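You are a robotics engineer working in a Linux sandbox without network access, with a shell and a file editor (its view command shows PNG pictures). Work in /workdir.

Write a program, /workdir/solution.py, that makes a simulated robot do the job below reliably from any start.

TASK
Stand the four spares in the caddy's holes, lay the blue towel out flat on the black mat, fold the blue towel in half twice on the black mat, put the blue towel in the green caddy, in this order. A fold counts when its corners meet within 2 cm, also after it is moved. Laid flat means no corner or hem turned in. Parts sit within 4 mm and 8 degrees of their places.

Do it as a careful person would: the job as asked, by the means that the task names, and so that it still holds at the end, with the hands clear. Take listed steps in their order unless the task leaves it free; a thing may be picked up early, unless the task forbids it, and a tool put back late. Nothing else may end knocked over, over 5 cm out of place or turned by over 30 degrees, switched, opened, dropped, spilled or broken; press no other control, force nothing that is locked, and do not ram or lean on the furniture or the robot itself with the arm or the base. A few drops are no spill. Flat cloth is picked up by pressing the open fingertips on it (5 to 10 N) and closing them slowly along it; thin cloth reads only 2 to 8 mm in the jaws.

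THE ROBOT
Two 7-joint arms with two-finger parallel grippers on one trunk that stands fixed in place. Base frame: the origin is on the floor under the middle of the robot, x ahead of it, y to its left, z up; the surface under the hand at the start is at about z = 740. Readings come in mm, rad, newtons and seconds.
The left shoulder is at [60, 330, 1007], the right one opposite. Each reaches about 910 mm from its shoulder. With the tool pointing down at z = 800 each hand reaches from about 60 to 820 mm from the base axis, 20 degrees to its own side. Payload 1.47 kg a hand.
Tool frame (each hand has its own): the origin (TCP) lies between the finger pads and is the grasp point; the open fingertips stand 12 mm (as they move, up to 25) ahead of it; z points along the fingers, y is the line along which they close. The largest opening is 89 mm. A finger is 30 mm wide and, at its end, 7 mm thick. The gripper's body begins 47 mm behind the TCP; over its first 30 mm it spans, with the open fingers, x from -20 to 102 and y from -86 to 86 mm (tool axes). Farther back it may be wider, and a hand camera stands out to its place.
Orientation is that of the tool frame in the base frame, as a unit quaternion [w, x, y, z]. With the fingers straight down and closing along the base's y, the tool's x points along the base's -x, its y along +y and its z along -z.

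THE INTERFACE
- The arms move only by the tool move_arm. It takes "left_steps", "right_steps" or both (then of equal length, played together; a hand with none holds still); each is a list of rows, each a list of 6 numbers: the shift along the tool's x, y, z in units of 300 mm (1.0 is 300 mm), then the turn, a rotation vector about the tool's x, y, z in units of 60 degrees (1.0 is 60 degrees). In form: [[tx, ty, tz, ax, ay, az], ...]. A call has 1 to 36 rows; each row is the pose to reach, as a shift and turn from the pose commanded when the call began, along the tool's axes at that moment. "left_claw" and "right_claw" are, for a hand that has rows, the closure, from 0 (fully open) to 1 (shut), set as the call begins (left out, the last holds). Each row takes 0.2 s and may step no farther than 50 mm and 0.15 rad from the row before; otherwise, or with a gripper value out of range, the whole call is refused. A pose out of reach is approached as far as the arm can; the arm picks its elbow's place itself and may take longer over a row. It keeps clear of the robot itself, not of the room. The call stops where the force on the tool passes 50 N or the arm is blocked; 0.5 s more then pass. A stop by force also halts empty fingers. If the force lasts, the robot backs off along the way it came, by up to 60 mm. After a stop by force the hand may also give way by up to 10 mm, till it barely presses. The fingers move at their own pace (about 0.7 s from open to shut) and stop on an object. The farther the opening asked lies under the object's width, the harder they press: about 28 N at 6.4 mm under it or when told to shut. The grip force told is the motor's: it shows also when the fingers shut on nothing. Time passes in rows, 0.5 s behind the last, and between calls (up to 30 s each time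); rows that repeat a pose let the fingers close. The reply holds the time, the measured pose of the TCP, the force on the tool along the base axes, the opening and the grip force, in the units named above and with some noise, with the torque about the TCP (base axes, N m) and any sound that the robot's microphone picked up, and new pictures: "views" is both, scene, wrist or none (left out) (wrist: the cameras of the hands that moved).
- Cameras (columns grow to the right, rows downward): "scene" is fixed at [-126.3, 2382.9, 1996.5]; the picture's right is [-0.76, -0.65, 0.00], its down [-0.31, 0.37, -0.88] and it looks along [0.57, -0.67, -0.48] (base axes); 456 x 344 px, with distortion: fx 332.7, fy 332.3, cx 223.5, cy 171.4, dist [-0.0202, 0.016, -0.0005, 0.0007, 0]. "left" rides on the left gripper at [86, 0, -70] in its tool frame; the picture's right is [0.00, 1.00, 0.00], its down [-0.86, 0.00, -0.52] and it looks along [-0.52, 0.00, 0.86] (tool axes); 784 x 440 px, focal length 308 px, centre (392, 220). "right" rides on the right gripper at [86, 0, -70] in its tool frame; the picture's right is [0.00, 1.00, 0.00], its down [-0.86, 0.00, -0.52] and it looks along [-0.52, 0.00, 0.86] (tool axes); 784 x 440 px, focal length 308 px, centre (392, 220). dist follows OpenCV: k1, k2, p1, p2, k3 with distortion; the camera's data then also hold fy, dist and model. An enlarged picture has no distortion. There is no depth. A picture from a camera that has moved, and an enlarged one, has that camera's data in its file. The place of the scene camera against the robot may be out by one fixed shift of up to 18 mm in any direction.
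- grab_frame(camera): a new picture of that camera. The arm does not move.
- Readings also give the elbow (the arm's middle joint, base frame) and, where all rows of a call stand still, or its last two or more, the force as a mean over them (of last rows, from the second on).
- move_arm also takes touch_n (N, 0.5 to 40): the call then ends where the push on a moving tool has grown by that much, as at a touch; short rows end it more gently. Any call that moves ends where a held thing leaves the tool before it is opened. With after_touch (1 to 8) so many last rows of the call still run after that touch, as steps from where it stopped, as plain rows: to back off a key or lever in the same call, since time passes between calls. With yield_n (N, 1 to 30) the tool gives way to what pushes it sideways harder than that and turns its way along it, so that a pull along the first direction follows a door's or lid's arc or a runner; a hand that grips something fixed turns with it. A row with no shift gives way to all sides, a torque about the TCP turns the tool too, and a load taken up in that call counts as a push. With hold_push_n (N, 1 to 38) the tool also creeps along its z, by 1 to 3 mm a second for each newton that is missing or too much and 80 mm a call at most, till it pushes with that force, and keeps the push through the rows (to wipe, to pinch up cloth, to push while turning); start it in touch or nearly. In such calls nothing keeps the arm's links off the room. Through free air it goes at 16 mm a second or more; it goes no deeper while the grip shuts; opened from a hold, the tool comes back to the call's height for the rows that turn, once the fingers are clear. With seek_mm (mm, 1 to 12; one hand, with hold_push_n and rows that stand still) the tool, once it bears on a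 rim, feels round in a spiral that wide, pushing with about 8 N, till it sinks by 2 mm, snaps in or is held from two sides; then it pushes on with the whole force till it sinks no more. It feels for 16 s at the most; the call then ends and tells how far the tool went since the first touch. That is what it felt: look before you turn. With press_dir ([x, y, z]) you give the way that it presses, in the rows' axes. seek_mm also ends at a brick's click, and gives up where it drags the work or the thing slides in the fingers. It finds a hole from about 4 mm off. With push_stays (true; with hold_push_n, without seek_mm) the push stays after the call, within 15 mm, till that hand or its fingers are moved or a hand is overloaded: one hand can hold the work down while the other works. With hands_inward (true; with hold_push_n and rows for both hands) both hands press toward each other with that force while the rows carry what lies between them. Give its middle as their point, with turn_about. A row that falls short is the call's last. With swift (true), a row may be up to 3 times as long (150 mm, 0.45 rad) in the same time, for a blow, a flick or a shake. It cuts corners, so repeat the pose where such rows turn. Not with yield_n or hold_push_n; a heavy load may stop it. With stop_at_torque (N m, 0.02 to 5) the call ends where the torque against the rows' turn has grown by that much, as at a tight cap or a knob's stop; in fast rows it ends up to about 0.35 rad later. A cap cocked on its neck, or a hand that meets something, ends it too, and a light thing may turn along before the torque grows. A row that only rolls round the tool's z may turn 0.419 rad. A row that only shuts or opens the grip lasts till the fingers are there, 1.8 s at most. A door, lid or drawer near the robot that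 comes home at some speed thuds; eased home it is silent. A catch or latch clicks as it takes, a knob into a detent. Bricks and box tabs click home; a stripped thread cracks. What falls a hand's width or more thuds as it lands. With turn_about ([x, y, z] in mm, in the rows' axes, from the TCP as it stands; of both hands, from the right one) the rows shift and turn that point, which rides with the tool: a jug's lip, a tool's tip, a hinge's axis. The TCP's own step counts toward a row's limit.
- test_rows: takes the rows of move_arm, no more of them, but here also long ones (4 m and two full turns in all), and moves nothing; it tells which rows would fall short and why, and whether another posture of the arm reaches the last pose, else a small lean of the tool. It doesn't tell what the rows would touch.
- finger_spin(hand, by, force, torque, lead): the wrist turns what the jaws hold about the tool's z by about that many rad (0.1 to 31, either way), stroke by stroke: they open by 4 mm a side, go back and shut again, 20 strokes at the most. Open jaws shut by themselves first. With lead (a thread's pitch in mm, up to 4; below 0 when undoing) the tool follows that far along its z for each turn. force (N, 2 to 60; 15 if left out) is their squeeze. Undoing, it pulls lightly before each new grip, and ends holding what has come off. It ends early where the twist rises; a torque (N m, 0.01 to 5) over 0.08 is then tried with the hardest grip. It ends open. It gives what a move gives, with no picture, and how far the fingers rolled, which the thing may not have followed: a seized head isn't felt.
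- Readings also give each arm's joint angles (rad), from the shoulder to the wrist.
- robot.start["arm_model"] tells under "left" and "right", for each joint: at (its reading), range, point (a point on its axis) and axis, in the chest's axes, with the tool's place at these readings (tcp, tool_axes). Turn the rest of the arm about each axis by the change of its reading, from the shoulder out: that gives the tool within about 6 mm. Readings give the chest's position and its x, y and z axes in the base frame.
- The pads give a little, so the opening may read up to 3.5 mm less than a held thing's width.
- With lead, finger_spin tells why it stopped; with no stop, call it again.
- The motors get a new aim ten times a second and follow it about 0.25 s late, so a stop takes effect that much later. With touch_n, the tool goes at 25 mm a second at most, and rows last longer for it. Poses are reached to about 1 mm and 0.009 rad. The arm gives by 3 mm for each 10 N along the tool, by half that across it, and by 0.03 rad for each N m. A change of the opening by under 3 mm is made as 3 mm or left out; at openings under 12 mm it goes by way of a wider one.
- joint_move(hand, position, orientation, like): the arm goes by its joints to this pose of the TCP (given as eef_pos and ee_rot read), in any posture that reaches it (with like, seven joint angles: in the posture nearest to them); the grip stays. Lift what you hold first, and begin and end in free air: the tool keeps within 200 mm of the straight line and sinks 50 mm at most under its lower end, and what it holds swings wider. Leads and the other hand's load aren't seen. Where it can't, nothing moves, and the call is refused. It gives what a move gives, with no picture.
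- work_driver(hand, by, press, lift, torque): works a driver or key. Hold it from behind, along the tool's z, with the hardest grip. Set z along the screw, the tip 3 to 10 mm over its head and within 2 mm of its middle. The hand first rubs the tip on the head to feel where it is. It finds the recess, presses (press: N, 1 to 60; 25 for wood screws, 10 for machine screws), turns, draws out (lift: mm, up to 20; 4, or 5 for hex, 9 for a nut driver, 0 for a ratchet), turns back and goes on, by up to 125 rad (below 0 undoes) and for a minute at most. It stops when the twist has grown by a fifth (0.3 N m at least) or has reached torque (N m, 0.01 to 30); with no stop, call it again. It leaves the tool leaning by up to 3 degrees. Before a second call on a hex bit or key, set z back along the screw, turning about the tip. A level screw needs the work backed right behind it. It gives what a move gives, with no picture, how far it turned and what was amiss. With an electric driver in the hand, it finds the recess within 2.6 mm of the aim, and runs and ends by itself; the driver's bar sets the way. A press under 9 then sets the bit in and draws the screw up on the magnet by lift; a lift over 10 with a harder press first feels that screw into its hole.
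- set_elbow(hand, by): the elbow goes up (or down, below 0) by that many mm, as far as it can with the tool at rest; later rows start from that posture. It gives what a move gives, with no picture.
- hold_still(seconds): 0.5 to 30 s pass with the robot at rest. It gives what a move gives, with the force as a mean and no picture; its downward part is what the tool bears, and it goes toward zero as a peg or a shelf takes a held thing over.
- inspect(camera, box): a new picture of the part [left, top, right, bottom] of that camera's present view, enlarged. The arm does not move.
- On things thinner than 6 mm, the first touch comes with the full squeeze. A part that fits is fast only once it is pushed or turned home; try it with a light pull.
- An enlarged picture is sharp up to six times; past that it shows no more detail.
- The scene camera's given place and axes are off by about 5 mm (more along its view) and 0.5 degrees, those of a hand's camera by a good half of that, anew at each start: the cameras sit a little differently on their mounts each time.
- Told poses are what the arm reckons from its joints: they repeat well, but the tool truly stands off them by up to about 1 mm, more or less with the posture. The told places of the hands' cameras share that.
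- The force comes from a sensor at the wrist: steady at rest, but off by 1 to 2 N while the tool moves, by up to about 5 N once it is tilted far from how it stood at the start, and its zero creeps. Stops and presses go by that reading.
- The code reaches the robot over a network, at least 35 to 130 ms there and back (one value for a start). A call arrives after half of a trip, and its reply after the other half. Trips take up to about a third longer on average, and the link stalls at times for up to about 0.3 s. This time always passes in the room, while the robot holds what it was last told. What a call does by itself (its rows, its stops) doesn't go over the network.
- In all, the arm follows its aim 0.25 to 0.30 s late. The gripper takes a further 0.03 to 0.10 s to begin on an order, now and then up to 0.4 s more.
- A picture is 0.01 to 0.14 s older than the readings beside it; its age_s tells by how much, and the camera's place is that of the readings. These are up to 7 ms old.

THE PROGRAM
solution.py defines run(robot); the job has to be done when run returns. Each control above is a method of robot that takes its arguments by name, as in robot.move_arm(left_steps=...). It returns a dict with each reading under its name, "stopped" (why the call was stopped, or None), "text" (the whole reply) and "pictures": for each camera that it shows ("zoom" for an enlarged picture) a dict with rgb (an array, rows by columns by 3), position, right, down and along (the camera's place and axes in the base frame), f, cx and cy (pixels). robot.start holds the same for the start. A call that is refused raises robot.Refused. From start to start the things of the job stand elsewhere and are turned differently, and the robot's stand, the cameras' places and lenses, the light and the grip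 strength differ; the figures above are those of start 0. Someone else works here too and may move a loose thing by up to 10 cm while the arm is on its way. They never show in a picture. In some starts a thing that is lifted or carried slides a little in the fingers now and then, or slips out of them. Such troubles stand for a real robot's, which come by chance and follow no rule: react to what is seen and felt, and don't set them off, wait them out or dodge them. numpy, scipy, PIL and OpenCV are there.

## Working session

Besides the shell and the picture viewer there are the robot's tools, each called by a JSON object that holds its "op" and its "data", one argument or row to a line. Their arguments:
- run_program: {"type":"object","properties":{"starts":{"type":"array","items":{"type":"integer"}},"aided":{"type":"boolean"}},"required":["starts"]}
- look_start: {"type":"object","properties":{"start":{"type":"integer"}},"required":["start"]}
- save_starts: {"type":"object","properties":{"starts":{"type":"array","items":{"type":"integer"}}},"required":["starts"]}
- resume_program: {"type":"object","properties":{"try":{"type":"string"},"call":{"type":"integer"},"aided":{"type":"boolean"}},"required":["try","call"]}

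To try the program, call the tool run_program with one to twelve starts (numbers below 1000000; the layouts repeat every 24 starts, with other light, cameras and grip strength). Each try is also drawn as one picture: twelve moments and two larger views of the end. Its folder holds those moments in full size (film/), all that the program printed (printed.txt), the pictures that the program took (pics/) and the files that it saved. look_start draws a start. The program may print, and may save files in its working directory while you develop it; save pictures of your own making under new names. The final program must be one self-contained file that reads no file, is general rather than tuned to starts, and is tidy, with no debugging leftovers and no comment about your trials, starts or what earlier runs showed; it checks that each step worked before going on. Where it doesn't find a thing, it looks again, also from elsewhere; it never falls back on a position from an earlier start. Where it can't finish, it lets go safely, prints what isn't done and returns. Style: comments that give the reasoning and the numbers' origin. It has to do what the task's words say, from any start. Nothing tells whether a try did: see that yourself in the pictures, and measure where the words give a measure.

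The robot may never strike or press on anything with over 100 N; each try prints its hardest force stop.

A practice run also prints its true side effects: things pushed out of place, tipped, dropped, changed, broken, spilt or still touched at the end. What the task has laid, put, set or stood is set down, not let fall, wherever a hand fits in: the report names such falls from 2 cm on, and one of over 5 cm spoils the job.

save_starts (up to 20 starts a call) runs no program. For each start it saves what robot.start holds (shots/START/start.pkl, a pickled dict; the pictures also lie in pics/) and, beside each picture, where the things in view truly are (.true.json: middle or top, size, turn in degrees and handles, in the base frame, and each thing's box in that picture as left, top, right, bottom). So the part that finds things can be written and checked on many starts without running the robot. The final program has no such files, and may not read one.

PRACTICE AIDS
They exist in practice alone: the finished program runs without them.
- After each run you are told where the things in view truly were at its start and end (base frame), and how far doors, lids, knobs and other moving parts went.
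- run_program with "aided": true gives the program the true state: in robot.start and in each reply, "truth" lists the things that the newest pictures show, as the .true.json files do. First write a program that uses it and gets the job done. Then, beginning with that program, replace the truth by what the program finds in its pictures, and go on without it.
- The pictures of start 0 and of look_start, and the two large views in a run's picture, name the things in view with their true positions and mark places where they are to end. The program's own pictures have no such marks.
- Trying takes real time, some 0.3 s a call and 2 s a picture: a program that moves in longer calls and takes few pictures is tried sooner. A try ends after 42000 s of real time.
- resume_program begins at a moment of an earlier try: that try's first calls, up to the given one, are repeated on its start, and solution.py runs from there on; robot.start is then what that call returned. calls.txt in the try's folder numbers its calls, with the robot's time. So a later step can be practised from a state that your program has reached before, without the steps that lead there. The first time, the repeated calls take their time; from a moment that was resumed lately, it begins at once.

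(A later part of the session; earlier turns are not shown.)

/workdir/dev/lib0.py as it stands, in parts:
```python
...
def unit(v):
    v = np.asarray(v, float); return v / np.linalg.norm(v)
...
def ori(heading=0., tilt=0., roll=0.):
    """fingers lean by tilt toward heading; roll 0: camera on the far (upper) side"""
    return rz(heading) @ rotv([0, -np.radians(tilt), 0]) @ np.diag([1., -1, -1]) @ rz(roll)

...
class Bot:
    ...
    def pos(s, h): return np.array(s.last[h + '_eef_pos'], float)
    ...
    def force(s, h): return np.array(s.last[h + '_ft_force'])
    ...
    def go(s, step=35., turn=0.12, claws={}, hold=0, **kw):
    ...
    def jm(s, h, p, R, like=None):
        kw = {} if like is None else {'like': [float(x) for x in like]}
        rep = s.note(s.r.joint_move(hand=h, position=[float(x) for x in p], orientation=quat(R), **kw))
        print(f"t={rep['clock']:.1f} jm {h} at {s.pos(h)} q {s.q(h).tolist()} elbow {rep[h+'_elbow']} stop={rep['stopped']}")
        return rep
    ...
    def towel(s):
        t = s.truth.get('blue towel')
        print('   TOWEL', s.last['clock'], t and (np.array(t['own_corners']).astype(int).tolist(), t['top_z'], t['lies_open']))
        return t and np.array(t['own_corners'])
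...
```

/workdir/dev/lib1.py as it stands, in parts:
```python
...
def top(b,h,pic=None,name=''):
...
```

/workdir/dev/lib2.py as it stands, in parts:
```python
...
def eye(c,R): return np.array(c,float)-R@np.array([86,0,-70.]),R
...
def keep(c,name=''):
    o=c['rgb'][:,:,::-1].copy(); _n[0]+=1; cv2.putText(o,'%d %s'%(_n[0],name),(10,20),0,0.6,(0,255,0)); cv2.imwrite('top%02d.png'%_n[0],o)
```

```bash
cd /workdir; ls; ls dev; cat dev/mk.sh; cat dev/lib0.py
```

```text
__pycache__
dev
pics
runs
shots
solution.py
start0
tab.py
both.sh
crop.py
e1.py
e10.py
e11.py
e12.py
e13.py
e14.py
e15.py
e16.py
e17.py
e18.py
e2.py
e3.py
e4.py
e5.py
e6.py
e7.py
e8.py
e9.py
k1.py
k2.py
k3.py
k4.py
k5.py
k6.py
k7.py
lib0.py
lib1.py
lib2.py
mk.sh
sh.py
sim.py
tp.py
viz.py
#!/bin/bash
cd /workdir/dev; cat "$@" > ../solution.py; python3 -m py_compile ../solution.py
import time
import numpy as np
import cv2
from scipy.spatial.transform import Rotation as Rot
np.set_printoptions(precision=1, suppress=True, linewidth=160)
UP = np.array([0., 0., 1.])

def unit(v):
    v = np.asarray(v, float); return v / np.linalg.norm(v)
def rotv(v): return Rot.from_rotvec(v).as_matrix()
def logr(R): return Rot.from_matrix(R).as_rotvec()
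def rz(d): return rotv([0, 0, np.radians(d)])
def quat(R):
    x, y, z, w = Rot.from_matrix(R).as_quat(); return [float(w), float(x), float(y), float(z)]
def unquat(q): return Rot.from_quat([q[1], q[2], q[3], q[0]]).as_matrix()

def ori(heading=0., tilt=0., roll=0.):
    """fingers lean by tilt toward heading; roll 0: camera on the far (upper) side"""
    return rz(heading) @ rotv([0, -np.radians(tilt), 0]) @ np.diag([1., -1, -1]) @ rz(roll)

class Kin:
    def __init__(s, model, chest):
        s.q0 = np.array(model['at']); s.lim = np.array(model['range'])
        s.pt = np.array(model['point']) + chest; s.ax = np.array([unit(a) for a in model['axis']])
        s.p0 = np.array(model['tcp']) + chest
        s.R0 = Rot.from_matrix(np.array(model['tool_axes']).T).as_matrix()
    def fk(s, q):
        Rs = Rot.from_rotvec(s.ax * (np.asarray(q) - s.q0)[:, None]).as_matrix()
        R = np.eye(3); t = np.zeros(3); pts = []; axs = []
        for i in range(7):
            pts.append(R @ s.pt[i] + t); axs.append(R @ s.ax[i])
            t = t + R @ (s.pt[i] - Rs[i] @ s.pt[i]); R = R @ Rs[i]
        return R @ s.p0 + t, R @ s.R0, np.array(pts), np.array(axs)
    def ik(s, p, R, q, it=100):
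        q = np.array(q, float)
        for _ in range(it):
            P, Q, pts, axs = s.fk(q)
            e = np.r_[p - P, 200 * logr(R @ Q.T)]
            if np.linalg.norm(e) < 0.2: break
            J = np.vstack([np.cross(axs, P - pts).T, 200 * axs.T])
            d = J.T @ np.linalg.solve(J @ J.T + 100 * np.eye(6), e)
            q = np.clip(q + d * min(1, 0.3 / np.abs(d).max()), s.lim[:, 0] + .03, s.lim[:, 1] - .03)
        return q, np.linalg.norm(e)

ARM={'left': {'at': [0.47717, -0.08604, 0.0384, 2.06123, 0.00349, 1.16658, -2.62759], 'range': [[-3.05433, 3.05433], [-2.02458, 2.05949], [-3.05433, 3.05433], [-0.05236, 3.15905], [-3.05433, 3.05433], [-1.65806, 3.10669], [-3.05433, 3.05433]], 'point': [[60.0, 330.0, 0.0], [60.0, 330.0, 0.0], [37.6, 341.6, 291.9], [83.2, 315.8, 296.4], [383.8, 145.7, 232.9], [383.8, 145.7, 232.9], [449.9, 108.4, 135.8]], 'axis': [[0.0, 0.0, -1.0], [0.4592, 0.8883, 0.0], [0.0763, -0.0394, -0.9963], [0.4928, 0.8701, 0.0033], [-0.8005, 0.4519, 0.3936], [0.4916, 0.8708, 0.0], [0.0002, -0.0002, 1.0]], 'slides': [False, False, False, False, False, False, False], 'tcp': [449.9, 108.4, -14.0], 'tool_axes': [[-1.0, 0.0, 0.0002], [0.0, 1.0, 0.0002], [-0.0002, 0.0002, -1.0]]}, 'right': {'at': [-1.53135, -0.50702, 1.34809, 1.95913, 0.51103, 1.33884, 2.79846], 'range': [[-3.05433, 3.05433], [-2.02458, 2.05949], [-3.05433, 3.05433], [-0.05236, 3.15905], [-3.05433, 3.05433], [-1.65806, 3.10669], [-3.05433, 3.05433]], 'point': [[60.0, -330.0, 0.0], [60.0, -330.0, 0.0], [54.4, -187.8, 256.1], [105.9, -195.9, 261.8], [447.2, -277.6, 248.2], [447.2, -277.6, 248.2], [518.7, -302.8, 151.1]], 'axis': [[0.0, 0.0, 1.0], [0.9992, 0.0395, 0.0], [-0.0192, 0.4852, 0.8742], [0.1871, 0.8606, -0.4736], [0.9163, -0.3267, -0.2318], [0.3364, 0.9417, 0.0024], [-0.001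, 0.003, -1.0]], 'slides': [False, False, False, False, False, False, False], 'tcp': [518.5, -302.4, 1.3], 'tool_axes': [[-1.0, -0.0001, 0.001], [-0.0001, 1.0, 0.003], [-0.001, 0.003, -1.0]]}, 'chest': [0.1, -0.1, 1007.1]}
class Bot:
    def __init__(s, robot):
        s.r = robot; s.last = robot.start; s.truth = {}; s.verbose = False
        s.note(robot.start)
        s.kin={h:Kin(ARM[h],np.array(ARM['chest'])) for h in ('left','right')}
    def safe_rows(s,path):
        q=s.q('right')
        for i,(p,R) in enumerate(path):
            q,e=s.kin['right'].ik(p,R,q)
            if s.kin['right'].fk(q)[2][3][1]<-385: return i
        return len(path)
    def note(s, rep):
        if 'left_eef_pos' in rep: s.last = rep
        for t in rep.get('truth', None) or []:
            s.truth[t['name'] + ('T' if 'top' in t else '')] = t
        return rep
    def pos(s, h): return np.array(s.last[h + '_eef_pos'], float)
    def rot(s, h): return unquat(s.last[h + '_ee_rot'])
    def q(s, h): return np.array(s.last[h + '_joint angles'])
    def force(s, h): return np.array(s.last[h + '_ft_force'])
    def opening(s, h): return s.last[h + '_opening']
    def play(s, paths, claws={}, **kw):
        n = len(next(iter(paths.values())))
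        i = 0
        while i < n:
            a = {}; m = min(36, n - i)
            if 'right' in paths and s.safe_rows(paths['right'][i:i+m]) < m:
                e0=s.last['right_elbow']; t=s.last['clock']
                r=s.note(s.r.set_elbow(hand='right',by=150)); print('  elbow',e0,'->',r['right_elbow'],'%.1f s'%(r['clock']-t))
                m = max(s.safe_rows(paths['right'][i:i+m]), min(2,m))
            for h, path in paths.items():
                p0, R0 = s.pos(h), s.rot(h)
                a[h + '_steps'] = [list(map(float, np.r_[R0.T @ (p - p0) / 300, logr(R0.T @ R) / np.radians(60)])) for p, R in path[i:i + m]]
                if h in claws: a[h + '_claw'] = float(claws[h])
            rep = s.note(s.r.move_arm(**a, **kw)); i += m
            if rep['stopped']: break
        return rep
    def go(s, step=35., turn=0.12, claws={}, hold=0, **kw):
        goals = {h: kw.pop(h) for h in ('left', 'right') if h in kw}
        goals = {h: (g if isinstance(g, list) else [g]) for h, g in goals.items()}
        cur = {h: (s.pos(h), s.rot(h)) for h in goals}
        paths = {h: [] for h in goals}
        for k in range(max(len(g) for g in goals.values())):
            nxt = {}
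            for h, g in goals.items():
                p, R = g[min(k, len(g) - 1)]
                nxt[h] = (cur[h][0] if p is None else np.array(p, float), cur[h][1] if R is None else R)
            n = max(int(np.ceil(max(np.linalg.norm(nxt[h][0] - cur[h][0]) / step, np.linalg.norm(logr(cur[h][1].T @ nxt[h][1])) / turn, 1e-6))) for h in goals)
            for h in goals:
                w = logr(cur[h][1].T @ nxt[h][1])
                paths[h] += [(cur[h][0] + (nxt[h][0] - cur[h][0]) * i / n, cur[h][1] @ rotv(w * i / n)) for i in range(1, n + 1)]
            cur = nxt
        for h in paths: paths[h] += [paths[h][-1]] * hold
        rep = s.play(paths, claws, **kw)
        for h in goals:
            e = s.pos(h) - cur[h][0]; a = np.degrees(np.linalg.norm(logr(s.rot(h).T @ cur[h][1])))
            if rep['stopped'] or np.linalg.norm(e)>5 or a>2 or s.verbose: print(f"t={rep['clock']:.1f} {h} at {s.pos(h)} err {e} {a:.1f}deg open {s.opening(h)} F {s.force(h)} q {np.round(s.q(h),2).tolist()} stop={str(rep['stopped'])[:90]}")
        return rep
    def jm(s, h, p, R, like=None):
        kw = {} if like is None else {'like': [float(x) for x in like]}
        rep = s.note(s.r.joint_move(hand=h, position=[float(x) for x in p], orientation=quat(R), **kw))
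        print(f"t={rep['clock']:.1f} jm {h} at {s.pos(h)} q {s.q(h).tolist()} elbow {rep[h+'_elbow']} stop={rep['stopped']}")
        return rep
    def snap(s, cam):
        return s.note(s.r.grab_frame(camera=cam))['pictures'][cam]
    def zoom(s, cam, box):
        return s.note(s.r.inspect(camera=cam, box=[int(b) for b in box]))['pictures']['zoom']
    def towel(s):
        t = s.truth.get('blue towel')
        print('   TOWEL', s.last['clock'], t and (np.array(t['own_corners']).astype(int).tolist(), t['top_z'], t['lies_open']))
        return t and np.array(t['own_corners'])
    def grip(s, h, c, n=4, **kw):
        rep = s.play({h: [(s.pos(h), s.rot(h))] * n}, {h: c}, **kw)
        print(f"t={rep['clock']:.1f} grip {h} {c} open {s.opening(h)} f {rep[h+'_grip_force']} F {s.force(h)} at {s.pos(h)} stop={rep['stopped']}")
        return rep

def claw(o): return float(np.clip(1-o/88.8,0,1))
def tip(o): return 12+55*np.cos(np.arcsin((o/2-8.9)/55))-42.04
def pinch(b,h,xy,R,o=40,push=6,steps=1,zt=743,views='none'):
    low=tip(o)*-R[2,2]+15*abs(R[2,0])
    c=np.array([*xy,zt],float); p=c-tip(o)*R[:,2]; p[2]=zt+low
    b.go(**{h:[(p+[0,0,70],R),(p+[0,0,14],R)]},claws={h:claw(o)},views=views)
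    b.go(**{h:(p-[0,0,8],R)},step=5,touch_n=3)
    print('  touch at',b.pos(h)[2]-low,b.force(h))
    for k in range(1,steps+1):
        b.grip(h,claw(o*(1-k/steps)),n=2,hold_push_n=push,views=views if k==steps else 'none')
    return p

SIDE={'left':1,'right':-1}
def bearing(h,p): return np.degrees(np.arctan2(p[1]-330*SIDE[h],p[0]-60))
def rad(h,p,tilt,roll=0): return np.array(p,float),ori(bearing(h,p),tilt,roll)
```

```bash
cd /workdir/dev; cat lib1.py; cat lib2.py; cat e15.py; cat e16.py; cat e18.py; cat e3.py
```

```text
def proj(c,P):
    d=np.asarray(P,float)-np.array(c['position']); z=d@np.array(c['along'])
    return np.stack([c['cx']+c['f']*(d@np.array(c['right']))/z, c['cy']+c['f']*(d@np.array(c['down']))/z],-1)
X0,X1,Y0,Y1=440,1000,-320,400
def ortho(c,z=745):
    X,Y=np.meshgrid(np.arange(X1,X0,-1.),np.arange(Y1,Y0,-1.),indexing='ij')
    uv=(proj(c,np.stack([X,Y,np.full_like(X,z)],-1))-0.5).astype(np.float32)
    return cv2.remap(np.ascontiguousarray(c['rgb']),uv[...,0],uv[...,1],cv2.INTER_CUBIC)
def blue(im):
    f=cv2.GaussianBlur(im.astype(np.float32),(0,0),1.0)
    return ((f[...,2]-f[...,0])/(f[...,2]+f[...,0]+20)>0.09)&(f[...,2]>45)
def outline(im):
    m=cv2.morphologyEx(blue(im).astype(np.uint8),cv2.MORPH_OPEN,np.ones((3,3)))
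    cs,_=cv2.findContours(m,cv2.RETR_EXTERNAL,cv2.CHAIN_APPROX_NONE)
    c=max(cs,key=cv2.contourArea)
    v=cv2.approxPolyDP(c,5,True)[:,0]
    return np.c_[X1-v[:,1],Y1-v[:,0]].astype(float),cv2.contourArea(c)
_n=[0]
def top(b,h,pic=None,name=''):
    c=pic or b.snap(h); im=ortho(c); v,area=outline(im); o=im[:,:,::-1].copy()
    for x in range(450,1000,50):
        cv2.putText(o,str(x),(0,X1-x+4),0,0.35,(0,255,255))
        for y in range(-300,400,50): cv2.circle(o,(Y1-y,X1-x),1,(0,255,255),-1)
    for y in range(-300,400,50): cv2.putText(o,str(y),(Y1-y-10,10),0,0.35,(0,255,255))
    t=b.truth.get('blue towel')
    if t:
        for i,p in enumerate(t['own_corners']):
            q=(int(Y1-p[1]),int(X1-p[0])); cv2.circle(o,q,3,(0,0,255),1); cv2.putText(o,'%d:%d'%(i,p[2]-743),(q[0]+4,q[1]),0,0.4,(0,0,255))
    _n[0]+=1; cv2.putText(o,'%d %s t=%.0f'%(_n[0],name,b.last['clock']),(40,550),0,0.5,(0,255,0))
    cv2.imwrite('top%02d.png'%_n[0],o); b.towel()
    print('  outline',v.astype(int).tolist(),'side %.0f'%area**.5)
    return v
def scene(b,name=''):
    c=b.r.start['pictures'].get('scene') if False else None
    z=b.zoom('scene',[310,105,400,195]); o=z['rgb'][:,:,::-1].copy()
    t=b.truth.get('blue towel')
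    if t:
        for i,p in enumerate(t['own_corners']):
            q=tuple(map(int,proj(z,p))); cv2.circle(o,q,3,(0,0,255),1); cv2.putText(o,'%d'%i,(q[0]+4,q[1]),0,0.4,(0,0,255))
    _n[0]+=1; cv2.putText(o,'%d %s t=%.0f'%(_n[0],name,b.last['clock']),(10,20),0,0.5,(0,255,0))
    cv2.imwrite('top%02d.png'%_n[0],o); b.towel()

OTHER={'left':'right','right':'left'}
def rays(c,uv):
    uv=np.asarray(uv,float)
    r=np.array(c['along'])+((uv[...,0]-c['cx'])/c['f'])[...,None]*np.array(c['right'])+((uv[...,1]-c['cy'])/c['f'])[...,None]*np.array(c['down'])
    return r/np.linalg.norm(r,axis=-1,keepdims=True)
def meet(lines):
    A=np.zeros((3,3)); y=np.zeros(3)
    for o,r in lines:
        M=np.eye(3)-np.outer(r,r); A+=M; y+=M@o
    p=np.linalg.solve(A,y)
    return p,max(np.linalg.norm(np.cross(p-o,r)) for o,r in lines)
def lowest_ray(c,H,d,name=''):
    o=np.array(c['position']); m=cv2.morphologyEx(blue(c['rgb']).astype(np.uint8),cv2.MORPH_OPEN,np.ones((2,2)))
    v,u=np.nonzero(m); r=rays(c,np.c_[u,v]+.5); P=o+r*(((H-o)@d)/(r@d))[:,None]
    ok=(np.abs((P-H)@np.cross(UP,d))<130)&(r@d>0.2)
    m[v[~ok],u[~ok]]=0
    n,lab,st,_=cv2.connectedComponentsWithStats(m); k=1+st[1:,4].argmax()
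    sel=lab[v,u]==k; z=np.where(sel,P[:,2],9e9); low=z<z.min()+2
    im=c['rgb'][:,:,::-1].copy(); cv2.circle(im,(int(u[low].mean()),int(v[low].mean())),5,(0,0,255),1)
    _n[0]+=1; cv2.putText(im,'%d %s'%(_n[0],name),(10,20),0,0.6,(0,255,0)); cv2.imwrite('top%02d.png'%_n[0],im)
    return (o,unit(r[low].mean(0))),P[low].mean(0)
def eye(c,R): return np.array(c,float)-R@np.array([86,0,-70.]),R
def take_lowest(b,h):
    g=OTHER[h]; H=b.pos(g)+15*b.rot(g)[:,2]; th=bearing(h,H); d=rz(th)[:,0]; R=ori(th,85); side=-SIDE[h]*rz(th)[:,1]
    c=b.go(**{h:eye(H-250*d-[0,0,170],R)},claws={h:0},views='wrist')['pictures'][h]
    l1,t=lowest_ray(c,H,d,'v1'); print('  t1',t)
    t=l1[0]+(t-l1[0])*0.75
    p=t-190*d+55*side+[0,0,50]; R=ori(bearing(h,p),88)
    c=b.go(**{h:eye(p,R)},views='wrist')['pictures'][h]
    l2,t2=lowest_ray(c,H,d,'v2'); R=ori(th,95)
    t,e=meet([l1,l2]); print('  t2',t2,t,'%.1f'%e)
    c=b.go(**{h:(t-75*d+[0,0,10],R)},views='wrist')['pictures'][h]
    l3,t3=lowest_ray(c,H,d,'v3'); t,e=meet([l2,l3]); print('  t3',t,'%.1f'%e,meet([l1,l2,l3])); b.towel()
    c=b.go(**{h:(t+[0,0,10],R)},step=25,views='wrist')['pictures'][h]; lowest_ray(c,H,d,'in')
    c=b.grip(h,1,n=1,views='wrist')['pictures'][h]; lowest_ray(c,H,d,'shut')
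    return H[2]-t[2]
def shake(b,hs,n=3,amp=110):
    b.play({h:[(b.pos(h)+[0,0,dz],b.rot(h)) for dz in [-amp,-amp,0,0]*n] for h in hs},swift=True)
def stretch(b,far,f=2.0):
    u=unit(b.pos('left')-b.pos('right')); D=np.linalg.norm(b.pos('left')-b.pos('right')); k=(far-D)/2
    b.go(left=(b.pos('left')+k*u,None),right=(b.pos('right')-k*u,None),step=5,touch_n=f)
    D=np.linalg.norm(b.pos('left')-b.pos('right')); print('  span %.0f'%D,b.opening('left'),b.opening('right')); return D
def pinch2(b,h,xy,R,o=40,push=6,zt=743,views='none',steps=1):
    low=tip(o)*-R[2,2]+15*abs(R[2,0])
    c=np.array([*xy,zt],float); p=c-tip(o)*R[:,2]; p[2]=zt+low
    b.go(**{h:[(p+[0,0,45],R),(p+[0,0,8],R)]},claws={h:claw(o)},views=views)
    t=b.last['clock']
    for k in range(0,steps+1):
        r=b.play({h:[(b.pos(h),b.rot(h))]*2},{h:claw(o*(1-k/steps))},hold_push_n=push,views=views if k==steps else 'none')
        print('   k%d o %.1f f %.1f z %.1f F %s t %.1f'%(k,b.opening(h),r[h+'_grip_force'],b.pos(h)[2]-tip(max(b.opening(h),0)),b.force(h),r['clock']-t))
    return p
def close(b,h,xy,name='',w=60):
    c=b.last.get('pictures',{}).get(h) or b.cam[h]
    u,v=proj(c,[*xy,750]); z=b.zoom(h,[max(0,u-w*1.29),max(0,v-w),min(784,u+w*1.29),min(440,v+w)]); o=z['rgb'][:,:,::-1].copy()
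    _n[0]+=1; cv2.putText(o,'%d %s'%(_n[0],name),(10,20),0,0.6,(0,255,0)); cv2.imwrite('top%02d.png'%_n[0],o)
def keep(c,name=''):
    o=c['rgb'][:,:,::-1].copy(); _n[0]+=1; cv2.putText(o,'%d %s'%(_n[0],name),(10,20),0,0.6,(0,255,0)); cv2.imwrite('top%02d.png'%_n[0],o)
def run(robot):
    b=Bot(robot); t0=time.time()
    b.go(left=[rad('left',(640,40,1300),60),rad('left',(670,-100,1370),80)])
    b.jm('right',*rad('right',(530,-260,1100),45),[0.15,-0.3,0,2.4,0,0.4,0])
    b.verbose=True
    L=take_lowest(b,'right'); print('L',L,time.time()-t0)
    b.verbose=False
    if b.opening('right')<0.8: return
    b.go(left=[rad('left',(680,60,1300),65),rad('left',(700,170,1150),40,30),rad('left',(740,195,1020),28,50)],
         right=[rad('right',(680,-130,1050),75),rad('right',(700,-145,1060),45,-30),rad('right',(740,-145,1020),28,-50)])
    D=stretch(b,430); scene(b,'taut')
    yl,yr=b.pos('left')[1]-4,b.pos('right')[1]+4
    b.go(left=[rad('left',(750,yl,965),28,50),rad('left',(650,yl,900),22,50),rad('left',(520,yl,785),15,50)],right=[rad('right',(750,yr,965),28,-50),rad('right',(650,yr,900),22,-50),rad('right',(520,yr,785),15,-50)],step=48)
    b.grip('right',0.5,n=1)
    r=b.go(right=[(b.pos('right')+[0,-20,60],None),((540,-80,1070),ori(0,31))],claws={'right':0},views='wrist')
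    top(b,'right',r['pictures']['right'])
    print('real',time.time()-t0)
def run(robot):
    b=Bot(robot); t0=time.time()
    p=pinch(b,'right',(648.5,-20),ori(-14,0),o=44,push=9,views='wrist')
    b.go(right=(p+[0,0,40],None)); print(b.opening('right'))
    if b.opening('right')<0.8: return
    b.go(left=[rad('left',(580,190,900),20,50),rad('left',(740,60,1130),35,50)],right=[((650,-60,900),ori(10,15)),rad('right',(740,-210,1130),35,-20)])
    b.towel(); scene(b,'up')
    shake(b,['left','right'],2); 
    D=stretch(b,345); scene(b,'taut')
    yl,yr=b.pos('left')[1]-4,b.pos('right')[1]+4
    b.go(left=rad('left',(790,yl,1015),35,50),right=rad('right',(790,yr,1015),35,-20),hold=3)
    b.go(left=[rad('left',(690,yl,950),28,50),rad('left',(555,yl,778),20,50)],right=[rad('right',(690,yr,950),28,-20),rad('right',(555,yr,778),20,-20)],step=48,views='wrist')
    b.play({h:[(b.pos(h),b.rot(h))] for h in ('left','right')},{'left':0.6,'right':0.6})
    r=b.go(left=[(b.pos('left')+[-20,10,60],None),((520,230,1050),ori(0,31))],right=[(b.pos('right')+[-20,-10,60],None),((550,-80,1070),ori(0,31))],claws={'right':0.6},views='wrist')
    top(b,'right',r['pictures']['right'])
    print('real',time.time()-t0)
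def run(robot):
    b=Bot(robot); t0=time.time()
    def look(h,xy,name):
        c=b.go(**{h:eye([xy[0]-50,xy[1],880],ori(0,45))},claws={h:0},views='wrist')['pictures'][h]; keep(c,name); b.towel()
    b.go(right=((550,-230,950),ori(0,31)))
    look('left',(776,78),'c1'); look('left',(556,72),'c0'); look('right',(546,-254),'c3')
    b.note(robot.hold_still(seconds=20)); b.snap('right'); b.towel(); print('real',time.time()-t0)
    # plain press on c3
    R=ori(45,0); p=np.array([553,-250,743+24.])
    b.go(right=(p+[0,0,40],R),claws={'right':1}); b.go(right=(p+[0,0,8],R)); b.go(right=(p-[0,0,6],R),step=5,touch_n=5)
    b.note(robot.hold_still(seconds=1)); b.go(right=(p+[0,0,60],R)); look('right',(546,-254),'c3 pressed')
    # floating stroke on c0
    R=ori(-45,0); a=np.array([595,35,743+24+3.5]); e=np.array([530,100,743+24+3.5])
    b.go(left=(a+[0,0,40],R),claws={'left':1}); b.go(left=(a,R),hold=1); b.go(left=[(e,R),(e+[0,0,50],R)],step=12); look('left',(556,72),'c0 stroked')
    print('real',time.time()-t0)
def claw(o): return float(np.clip(1-o/88.8,0,1))
def spares(b):
    HOLE={'grease pot':(794.5,-341),'oil phial':(794.5,-391),'plug carton':(794.5,-433.5),'tube spanner':(794.5,-473.5)}
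    for name,w,zc,hp,hh in [('tube spanner',22,803,0,-20),('grease pot',40,791,30,0),('plug carton',24,808,10,0),('oil phial',32,803,10,0)]:
        t=b.truth[name]; c=np.array([*t['centre'][:2],zc],float)
        if name=='plug carton': hp=t['yaw']+90
        R=ori(hp,25); p=c-14*R[:,2]
        b.go(right=(p+[0,0,70],R),claws={'right':claw(w+20)})
        b.go(right=(p,R),step=20,hold=1)
        b.grip('right',claw(w-3),n=2)
        off=b.rot('right').T@(c-b.pos('right')); off[1]=0
        R2=ori(hh,25); c2=np.array([*HOLE[name],zc+29+6.]); p2=c2-R2@off
        b.go(right=[(p+[0,0,95],R),(p2+[-35,20,50],R2)],views='wrist')
        b.go(right=[(p2+[0,0,20],R2),(p2,R2)],views='wrist')
        b.go(right=(p2,R2),hold=1)
        r=b.go(right=(p2-[0,0,33],R2),step=4,touch_n=3)
        if r['stopped'] and b.pos('right')[2]>p2[2]-25:
            r=b.play({'right':[(b.pos('right'),b.rot('right'))]*4},hold_push_n=6,seek_mm=4,press_dir=list(map(float,b.rot('right').T@-UP)),views='wrist')
            print(r['text'][:400],b.pos('right')-p2,r['clock'])
        b.grip('right',claw(w+6),n=2)
        b.go(right=(p2+[0,0,40],R2),views='wrist')
        b.go(right=(p2+[-60,60,70],R2))
def run(robot):
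    b=Bot(robot)
    t0=time.time()
    b.jm('right',(520,-250,1050),ori(0,31),[0.0,-0.2,0.2,2.2,-0.2,0.5,0.4])
    b.jm('left',(520,200,1050),ori(0,31),[0.3,-0.2,0,2.2,-0.3,0.5,0.6])
    spares(b)
    b.go(right=((600,-200,1000),ori(0,31)),claws={'right':0},views='wrist')
    print('real',time.time()-t0)
```

```bash
cd /workdir; ls runs; ls runs/022_start0 runs/023_start0; cat dev/tp.py dev/sh.py dev/both.sh; tail -5 runs/022_start0/calls.txt; cat runs/022_start0/printed.txt
```

```text
002_start1
004_start0
005_start0
006_start0
007_start0
008_start0
009_start0
010_start0
011_start0
012_start0
013_start0
014_start0
015_start0
016_start0
017_start0
018_start0
019_start0
020_start0
021_start0
022_start0
023_start0
runs/022_start0:
calls.txt
film
film.png
pics
printed.txt
solution.py
top01.png
top02.png
top03.png

runs/023_start0:
calls.txt
film
film.png
pics
printed.txt
solution.py
top01.png
top02.png
top03.png
top04.png
top05.png
import sys,glob,cv2,numpy as np
d=glob.glob(f'/workdir/runs/{sys.argv[1]}*')[0]
cols=int(sys.argv[2]) if len(sys.argv)>2 else 3
H=int(sys.argv[3]) if len(sys.argv)>3 else 420
ps=sorted(glob.glob(d+'/top*.png'))
if len(sys.argv)>4: ps=ps[int(sys.argv[4]):int(sys.argv[5])]
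W=int(H*720/560); ims=[]
for p in ps:
    im=cv2.imread(p); k=min(W/im.shape[1],H/im.shape[0]); im=cv2.resize(im,None,fx=k,fy=k,interpolation=cv2.INTER_AREA)
    o=np.zeros((H,W,3),np.uint8); o[:min(H,im.shape[0]),:min(W,im.shape[1])]=im[:H,:W]; ims.append(o)
while len(ims)%cols: ims.append(ims[0]*0)
cv2.imwrite('/tmp/a.png',np.vstack([np.hstack(ims[i:i+cols]) for i in range(0,len(ims),cols)])); print(len(ps))
import sys
from viz import *
run=sys.argv[1]
d=[x for x in glob.glob(f'/workdir/runs/{run}*')]
cols=int(sys.argv[2]) if len(sys.argv)>2 else 3
scale=float(sys.argv[3]) if len(sys.argv)>3 else 0.65
lo=int(sys.argv[4]) if len(sys.argv)>4 else 1
hi=int(sys.argv[5]) if len(sys.argv)>5 else 9999
ps=[p for p in sorted(glob.glob(d[0]+'/pics/*.png')) if 'scene' not in p and 'zoom' not in p and lo<=int(os.path.basename(p).split('_')[0])<=hi]
print(len(ps),[os.path.basename(p) for p in ps])
sheet(ps,'/tmp/a.png',cols,scale)
#!/bin/bash
cd /workdir/dev; python3 sh.py $1 ${2:-3} ${3:-0.68} ${4:-1} >/dev/null; cp /tmp/a.png /tmp/b.png; python3 tp.py $1 3 420; python3 -c "
import cv2,numpy as np
a=cv2.imread('/tmp/a.png');b=cv2.imread('/tmp/b.png');w=min(a.shape[1],b.shape[1]);cv2.imwrite('/tmp/a.png',np.vstack([a[:,:w],b[:,:w]]))"; date
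159 327.0 s inspect
160 329.0 s move_arm
161 331.2 s move_arm
162 332.2 s move_arm
163 336.1 s move_arm
t=310.4 right at [649.3 -19.6 767.9] err [0.8 0.4 9.5] 0.3deg open 44.5 F [-0.1  0.2  0.4] q [0.01, 1.08, 0.78, 1.23, -0.76, 1.12, 1.09] stop=stopped in row 5 (right hand): the force on the tool changed by as much as was asked; the 
  touch at 744.5228679167442 [-0.1  0.2  0.4]
t=316.1 grip right 1.0 open 2.9 f 4.2 F [-0.5 -0.8  9. ] at [650.9 -19.4 768.6] stop=None
t=317.1 right at [646.2 -21.  798.9] err [-2.3 -1.  -7.5] 0.3deg open 2.9 F [-0.5  0.4 -0.6] q [0.0, 1.02, 0.79, 1.24, -0.73, 1.16, 1.07] stop=None
2.9
  elbow [328.9, -292.0, 1128.7] -> [308.0, -253.9, 1152.1] 1.2 s
   TOWEL 322.4 ([[751, 41, 1124], [810, 63, 905], [781, -249, 893], [766, -195, 1134]], 1134.0, 0.2)
   TOWEL 322.4 ([[751, 41, 1123], [804, 71, 904], [785, -248, 893], [766, -195, 1134]], 1134.0, 0.2)
t=327.0 left at [ 738.   86. 1130.] err [ -0.6 -11.   -0.6] 0.2deg open 2.3 F [ 0.3 -1.7 -0.2] q [-0.2, 0.53, 0.78, 1.25, -0.48, 0.9, -0.68] stop=stopped in row 8 (right hand): the force on the tool changed by as much as was asked; the 
t=327.0 right at [ 739.4 -236.8 1129.5] err [-0.4 11.1 -0.3] 0.1deg open 2.9 F [ 0.5  1.1 -0.5] q [-0.36, 0.33, 0.6, 1.47, -0.23, 0.79, -0.26] stop=stopped in row 8 (right hand): the force on the tool changed by as much as was asked; the 
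  span 323 2.3 2.9
   TOWEL 327.0 ([[750, 68, 1123], [776, 73, 898], [761, -264, 891], [766, -222, 1135]], 1135.0, 0.13)
   TOWEL 336.1 ([[556, 72, 772], [776, 78, 744], [796, -265, 744], [546, -254, 760]], 772.0, 0.96)
  outline [[775, 85], [581, 88], [554, 76], [544, 57], [544, -262], [793, -266], [799, -201], [795, 59]] side 295
real 101.36791944503784
```

View /workdir/start0/pics/000_scene.png

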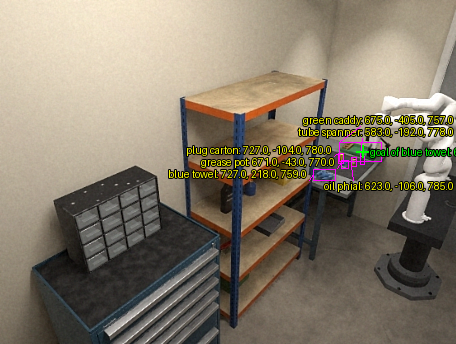

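```bash
cd /workdir/dev; python3 - <<'E'
import cv2,numpy as np
a=cv2.imread('/workdir/runs/022_start0/top03.png')
ims=[cv2.resize(cv2.imread('/workdir/runs/023_start0/top0%d.png'%i),(499,280)) for i in (1,2,4,5)]
b=np.vstack([np.hstack(ims[:2]),np.hstack(ims[2:])])
cv2.imwrite('/tmp/a.png',np.hstack([a,b]))
E
cat /workdir/runs/023_start0/printed.txt; cat /workdir/runs/023_start0/calls.txt | tail -20
```

```text
   TOWEL 341.5 ([[556, 72, 772], [776, 78, 744], [796, -265, 744], [546, -254, 760]], 772.0, 0.96)
   TOWEL 343.5 ([[556, 72, 772], [776, 78, 744], [796, -265, 744], [546, -254, 760]], 772.0, 0.96)
   TOWEL 346.1 ([[556, 72, 772], [776, 78, 744], [796, -265, 744], [546, -254, 760]], 772.0, 0.96)
   TOWEL 366.7 ([[556, 72, 772], [776, 78, 744], [796, -265, 744], [546, -254, 760]], 772.0, 0.96)
real 19.230015516281128
t=372.5 right at [ 553.2 -250.1  769.4] err [ 0.2 -0.1  8.4] 0.4deg open 0.0 F [-0.6  0.   0.7] q [-2.44, -1.12, 2.1, 1.44, -2.14, -1.18, 1.86] stop=stopped in row 3 (right hand): the force on the tool changed by as much as was asked; the 
   TOWEL 377.8 ([[556, 72, 772], [776, 78, 744], [796, -265, 744], [542, -256, 750]], 772.0, 0.96)
   TOWEL 388.2 ([[542, 96, 748], [776, 78, 744], [796, -265, 744], [542, -256, 750]], 753.0, 0.98)
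real 47.30324935913086
160 329.0 s move_arm
161 331.2 s move_arm
162 332.2 s move_arm
163 336.1 s move_arm
164 338.0 s move_arm
165 341.5 s move_arm
166 343.5 s move_arm
167 346.1 s move_arm
168 366.7 s hold_still
169 366.8 s grab_frame
170 370.6 s move_arm
171 371.4 s move_arm
172 372.5 s move_arm
173 374.1 s hold_still
174 375.1 s move_arm
175 377.8 s move_arm
176 381.1 s move_arm
177 382.3 s move_arm
178 385.5 s move_arm
179 388.2 s move_arm
```

View /tmp/a.png

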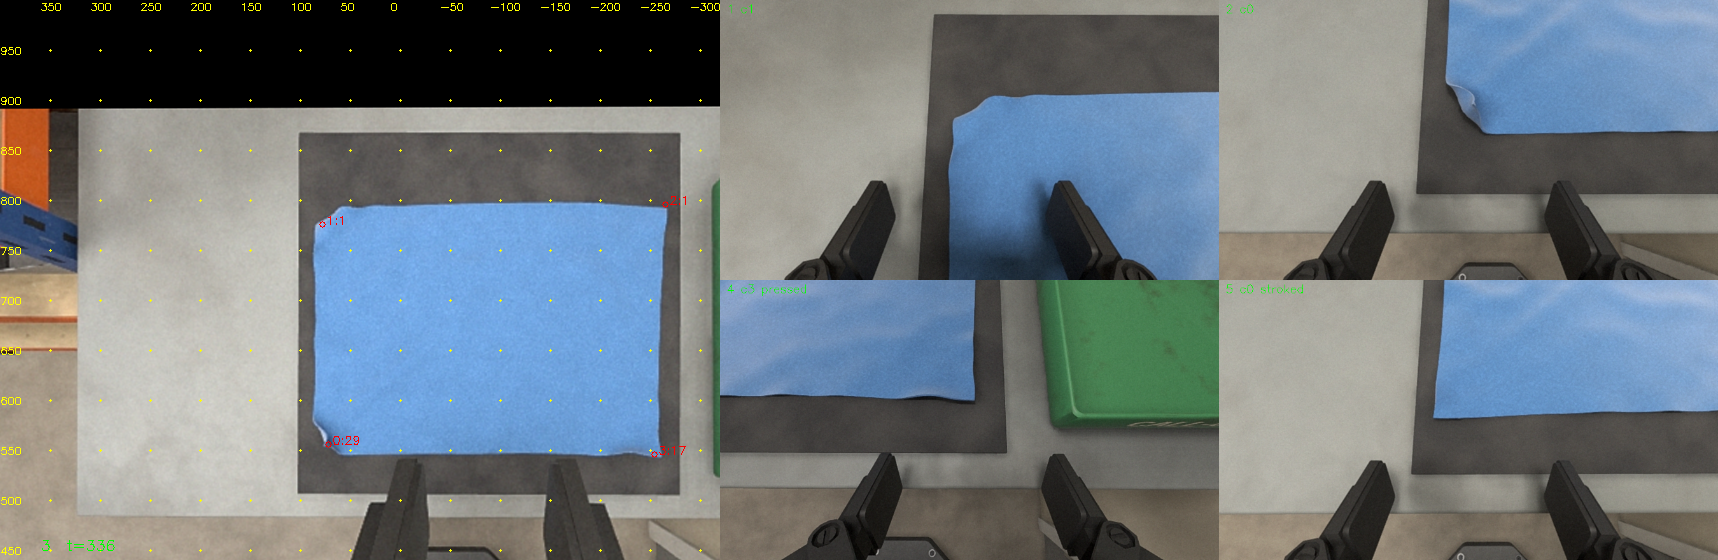

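```bash
cd /workdir/dev; cat > e19.py <<'E'
def run(robot):
    b=Bot(robot); t0=time.time()
    def look(h,xy,name):
        c=b.go(**{h:eye([xy[0]-50,xy[1],880],ori(0,45))},claws={h:0},views='wrist')['pictures'][h]; keep(c,name); b.towel()
    b.go(right=(b.pos('right')+[0,0,120],None))
    b.jm('right',(540,-230,1050),ori(0,31),[0.0,-0.2,0.2,2.2,-0.2,0.5,0.4])
    # press on the turned-under corner and drag inward
    R=ori(-45,0); u=unit([1,1,0]); a=np.array([781,68,743+24.])
    b.go(left=[(b.pos('left')+[0,0,40],None),(a+[0,0,50],R)],claws={'left':1}); b.go(left=(a+[0,0,8],R))
    b.go(left=(a-[0,0,6],R),step=5,touch_n=2)
    p=b.pos('left')
    b.go(left=(p-u*28,R),step=4,hold_push_n=2); print(b.pos('left'),b.force('left'))
    b.go(left=(b.pos('left')+[0,0,50],R)); look('left',(776,78),'c1 dragged')
    a=np.array([740,30,743+24+3.5]); e=np.array([810,100,743+24+3.5])
    b.go(left=(a+[0,0,40],R),claws={'left':1}); b.go(left=(a,R),hold=1); b.go(left=[(e,R),(e+[0,0,50],R)],step=12); look('left',(776,78),'c1 stroked')
    r=b.go(left=((520,230,1050),ori(0,31)),right=((550,-80,1070),ori(0,31)),views='wrist')
    top(b,'right',r['pictures']['right'])
    print('real',time.time()-t0)
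E
./mk.sh lib0.py lib1.py lib2.py e19.py
```

```text
(no output)
```

{"op": "resume_program", "data": {
  "try": "023_start0",
  "call": 179,
  "aided": true
}}

```text
start 0: the program ran to its end; ended at 413 s after 13 calls; force stops 0; side effects: none; picture: runs/024_start0/film.png
truly, at the start (base frame, mm): grease pot middle [671.0, -43.0, 770.0], turned -97.0 degrees; oil phial middle [623.0, -106.0, 785.0], turned -69.0 degrees; plug carton middle [727.0, -104.0, 780.0], turned -80.0 degrees; tube spanner middle [583.0, -192.0, 778.0], turned -89.0 degrees; blue towel middle [727.0, 218.0, 759.0], its own corners [[699.0, 221.0, 741.0], [672.0, 152.0, 765.0], [665.0, 182.0, 772.0], [830.0, 277.0, 741.0]], 23% lying open; black mat top [690.0, -85.0, 743.0], turned -90.0 degrees; green caddy top [648.0, -405.0, 744.0], turned -90.0 degrees; green caddy middle [675.0, -405.0, 757.0], turned -90.0 degrees
truly, at the end (base frame, mm): grease pot middle [793.0, -340.0, 771.0], turned -102.0 degrees; oil phial middle [793.0, -391.0, 786.0], turned -77.0 degrees; plug carton middle [794.0, -434.0, 781.0], turned -90.0 degrees; tube spanner middle [794.0, -473.0, 779.0], turned -108.0 degrees; blue towel middle [672.0, -83.0, 745.0], its own corners [[542.0, 96.0, 748.0], [776.0, 78.0, 744.0], [796.0, -265.0, 744.0], [542.0, -256.0, 750.0]], 98% lying open; black mat top [690.0, -85.0, 743.0], turned -90.0 degrees; green caddy top [647.0, -406.0, 744.0], turned -90.0 degrees
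t=391.8 jm right at [ 540.4 -230.  1050.5] q [0.117, -0.319, 0.115, 2.332, -0.154, 0.602, 0.337] elbow [17.1, -329.0, 1302.1] stop=None
t=395.0 left at [752.9  70.4 814.1] err [-28.1   2.4  -2.9] 6.0deg open 0.0 F [ 0.6  0.8 -0.8] q [-2.67, -1.3, 2.65, 0.48, 0.49, 1.34, -0.46] stop=None
t=396.1 left at [753.3  68.7 814.1] err [-27.7   0.7  39.1] 5.6deg open 0.0 F [ 0.8  0.2 -0.1] q [-2.68, -1.31, 2.7, 0.44, 0.45, 1.35, -0.46] stop=None
t=397.8 left at [752.9  68.3 812.1] err [-28.1   0.3  51.1] 5.6deg open 0.0 F [ 0.3 -0.3 -0.2] q [-2.71, -1.33, 2.79, 0.41, 0.35, 1.36, -0.43] stop=None
t=398.7 left at [746.8  64.2 809.8] err [13.7 15.7 -2.3] 4.3deg open 0.0 F [ 0.8 -0.3 -0.1] q [-2.7, -1.33, 2.79, 0.41, 0.35, 1.37, -0.44] stop=None
[746.8  64.2 809.8] [ 0.8 -0.3 -0.1]
t=399.5 left at [746.9  64.2 810. ] err [  0.1   0.  -49.8] 4.4deg open 0.0 F [ 0.7 -0.3  0. ] q [-2.7, -1.33, 2.79, 0.41, 0.35, 1.37, -0.44] stop=None
   TOWEL 402.1 ([[542, 96, 748], [776, 78, 744], [796, -265, 744], [542, -256, 750]], 753.0, 0.98)
t=404.9 left at [737.8  34.  807.4] err [-2.2  4.  -3.1] 5.3deg open 0.0 F [ 0.7 -0.2  0.4] q [-2.62, -1.39, 2.47, 0.35, 0.67, 1.41, -0.42] stop=None
t=405.6 left at [736.6  33.4 805.6] err [-3.4  3.4 35.1] 4.8deg open 0.0 F [ 0.6  0.2 -0.3] q [-2.6, -1.34, 2.53, 0.44, 0.61, 1.37, -0.44] stop=None
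t=406.6 left at [737.4  35.  804.7] err [-72.6 -65.  -15.8] 4.8deg open 0.0 F [ 0.6 -0.3  0.1] q [-2.61, -1.36, 2.52, 0.42, 0.62, 1.38, -0.44] stop=None
   TOWEL 409.2 ([[542, 96, 748], [776, 78, 744], [796, -265, 744], [542, -256, 750]], 753.0, 0.98)
   TOWEL 412.8 ([[542, 96, 748], [776, 78, 744], [796, -265, 744], [542, -256, 750]], 753.0, 0.98)
  outline [[791, -268], [799, -198], [794, 61], [770, 87], [543, 93], [546, -143], [540, -259]] side 297
real 19.192217588424683
```

```bash
cd /workdir/dev; python3 tp.py 024 3 420
```

```text
3
```

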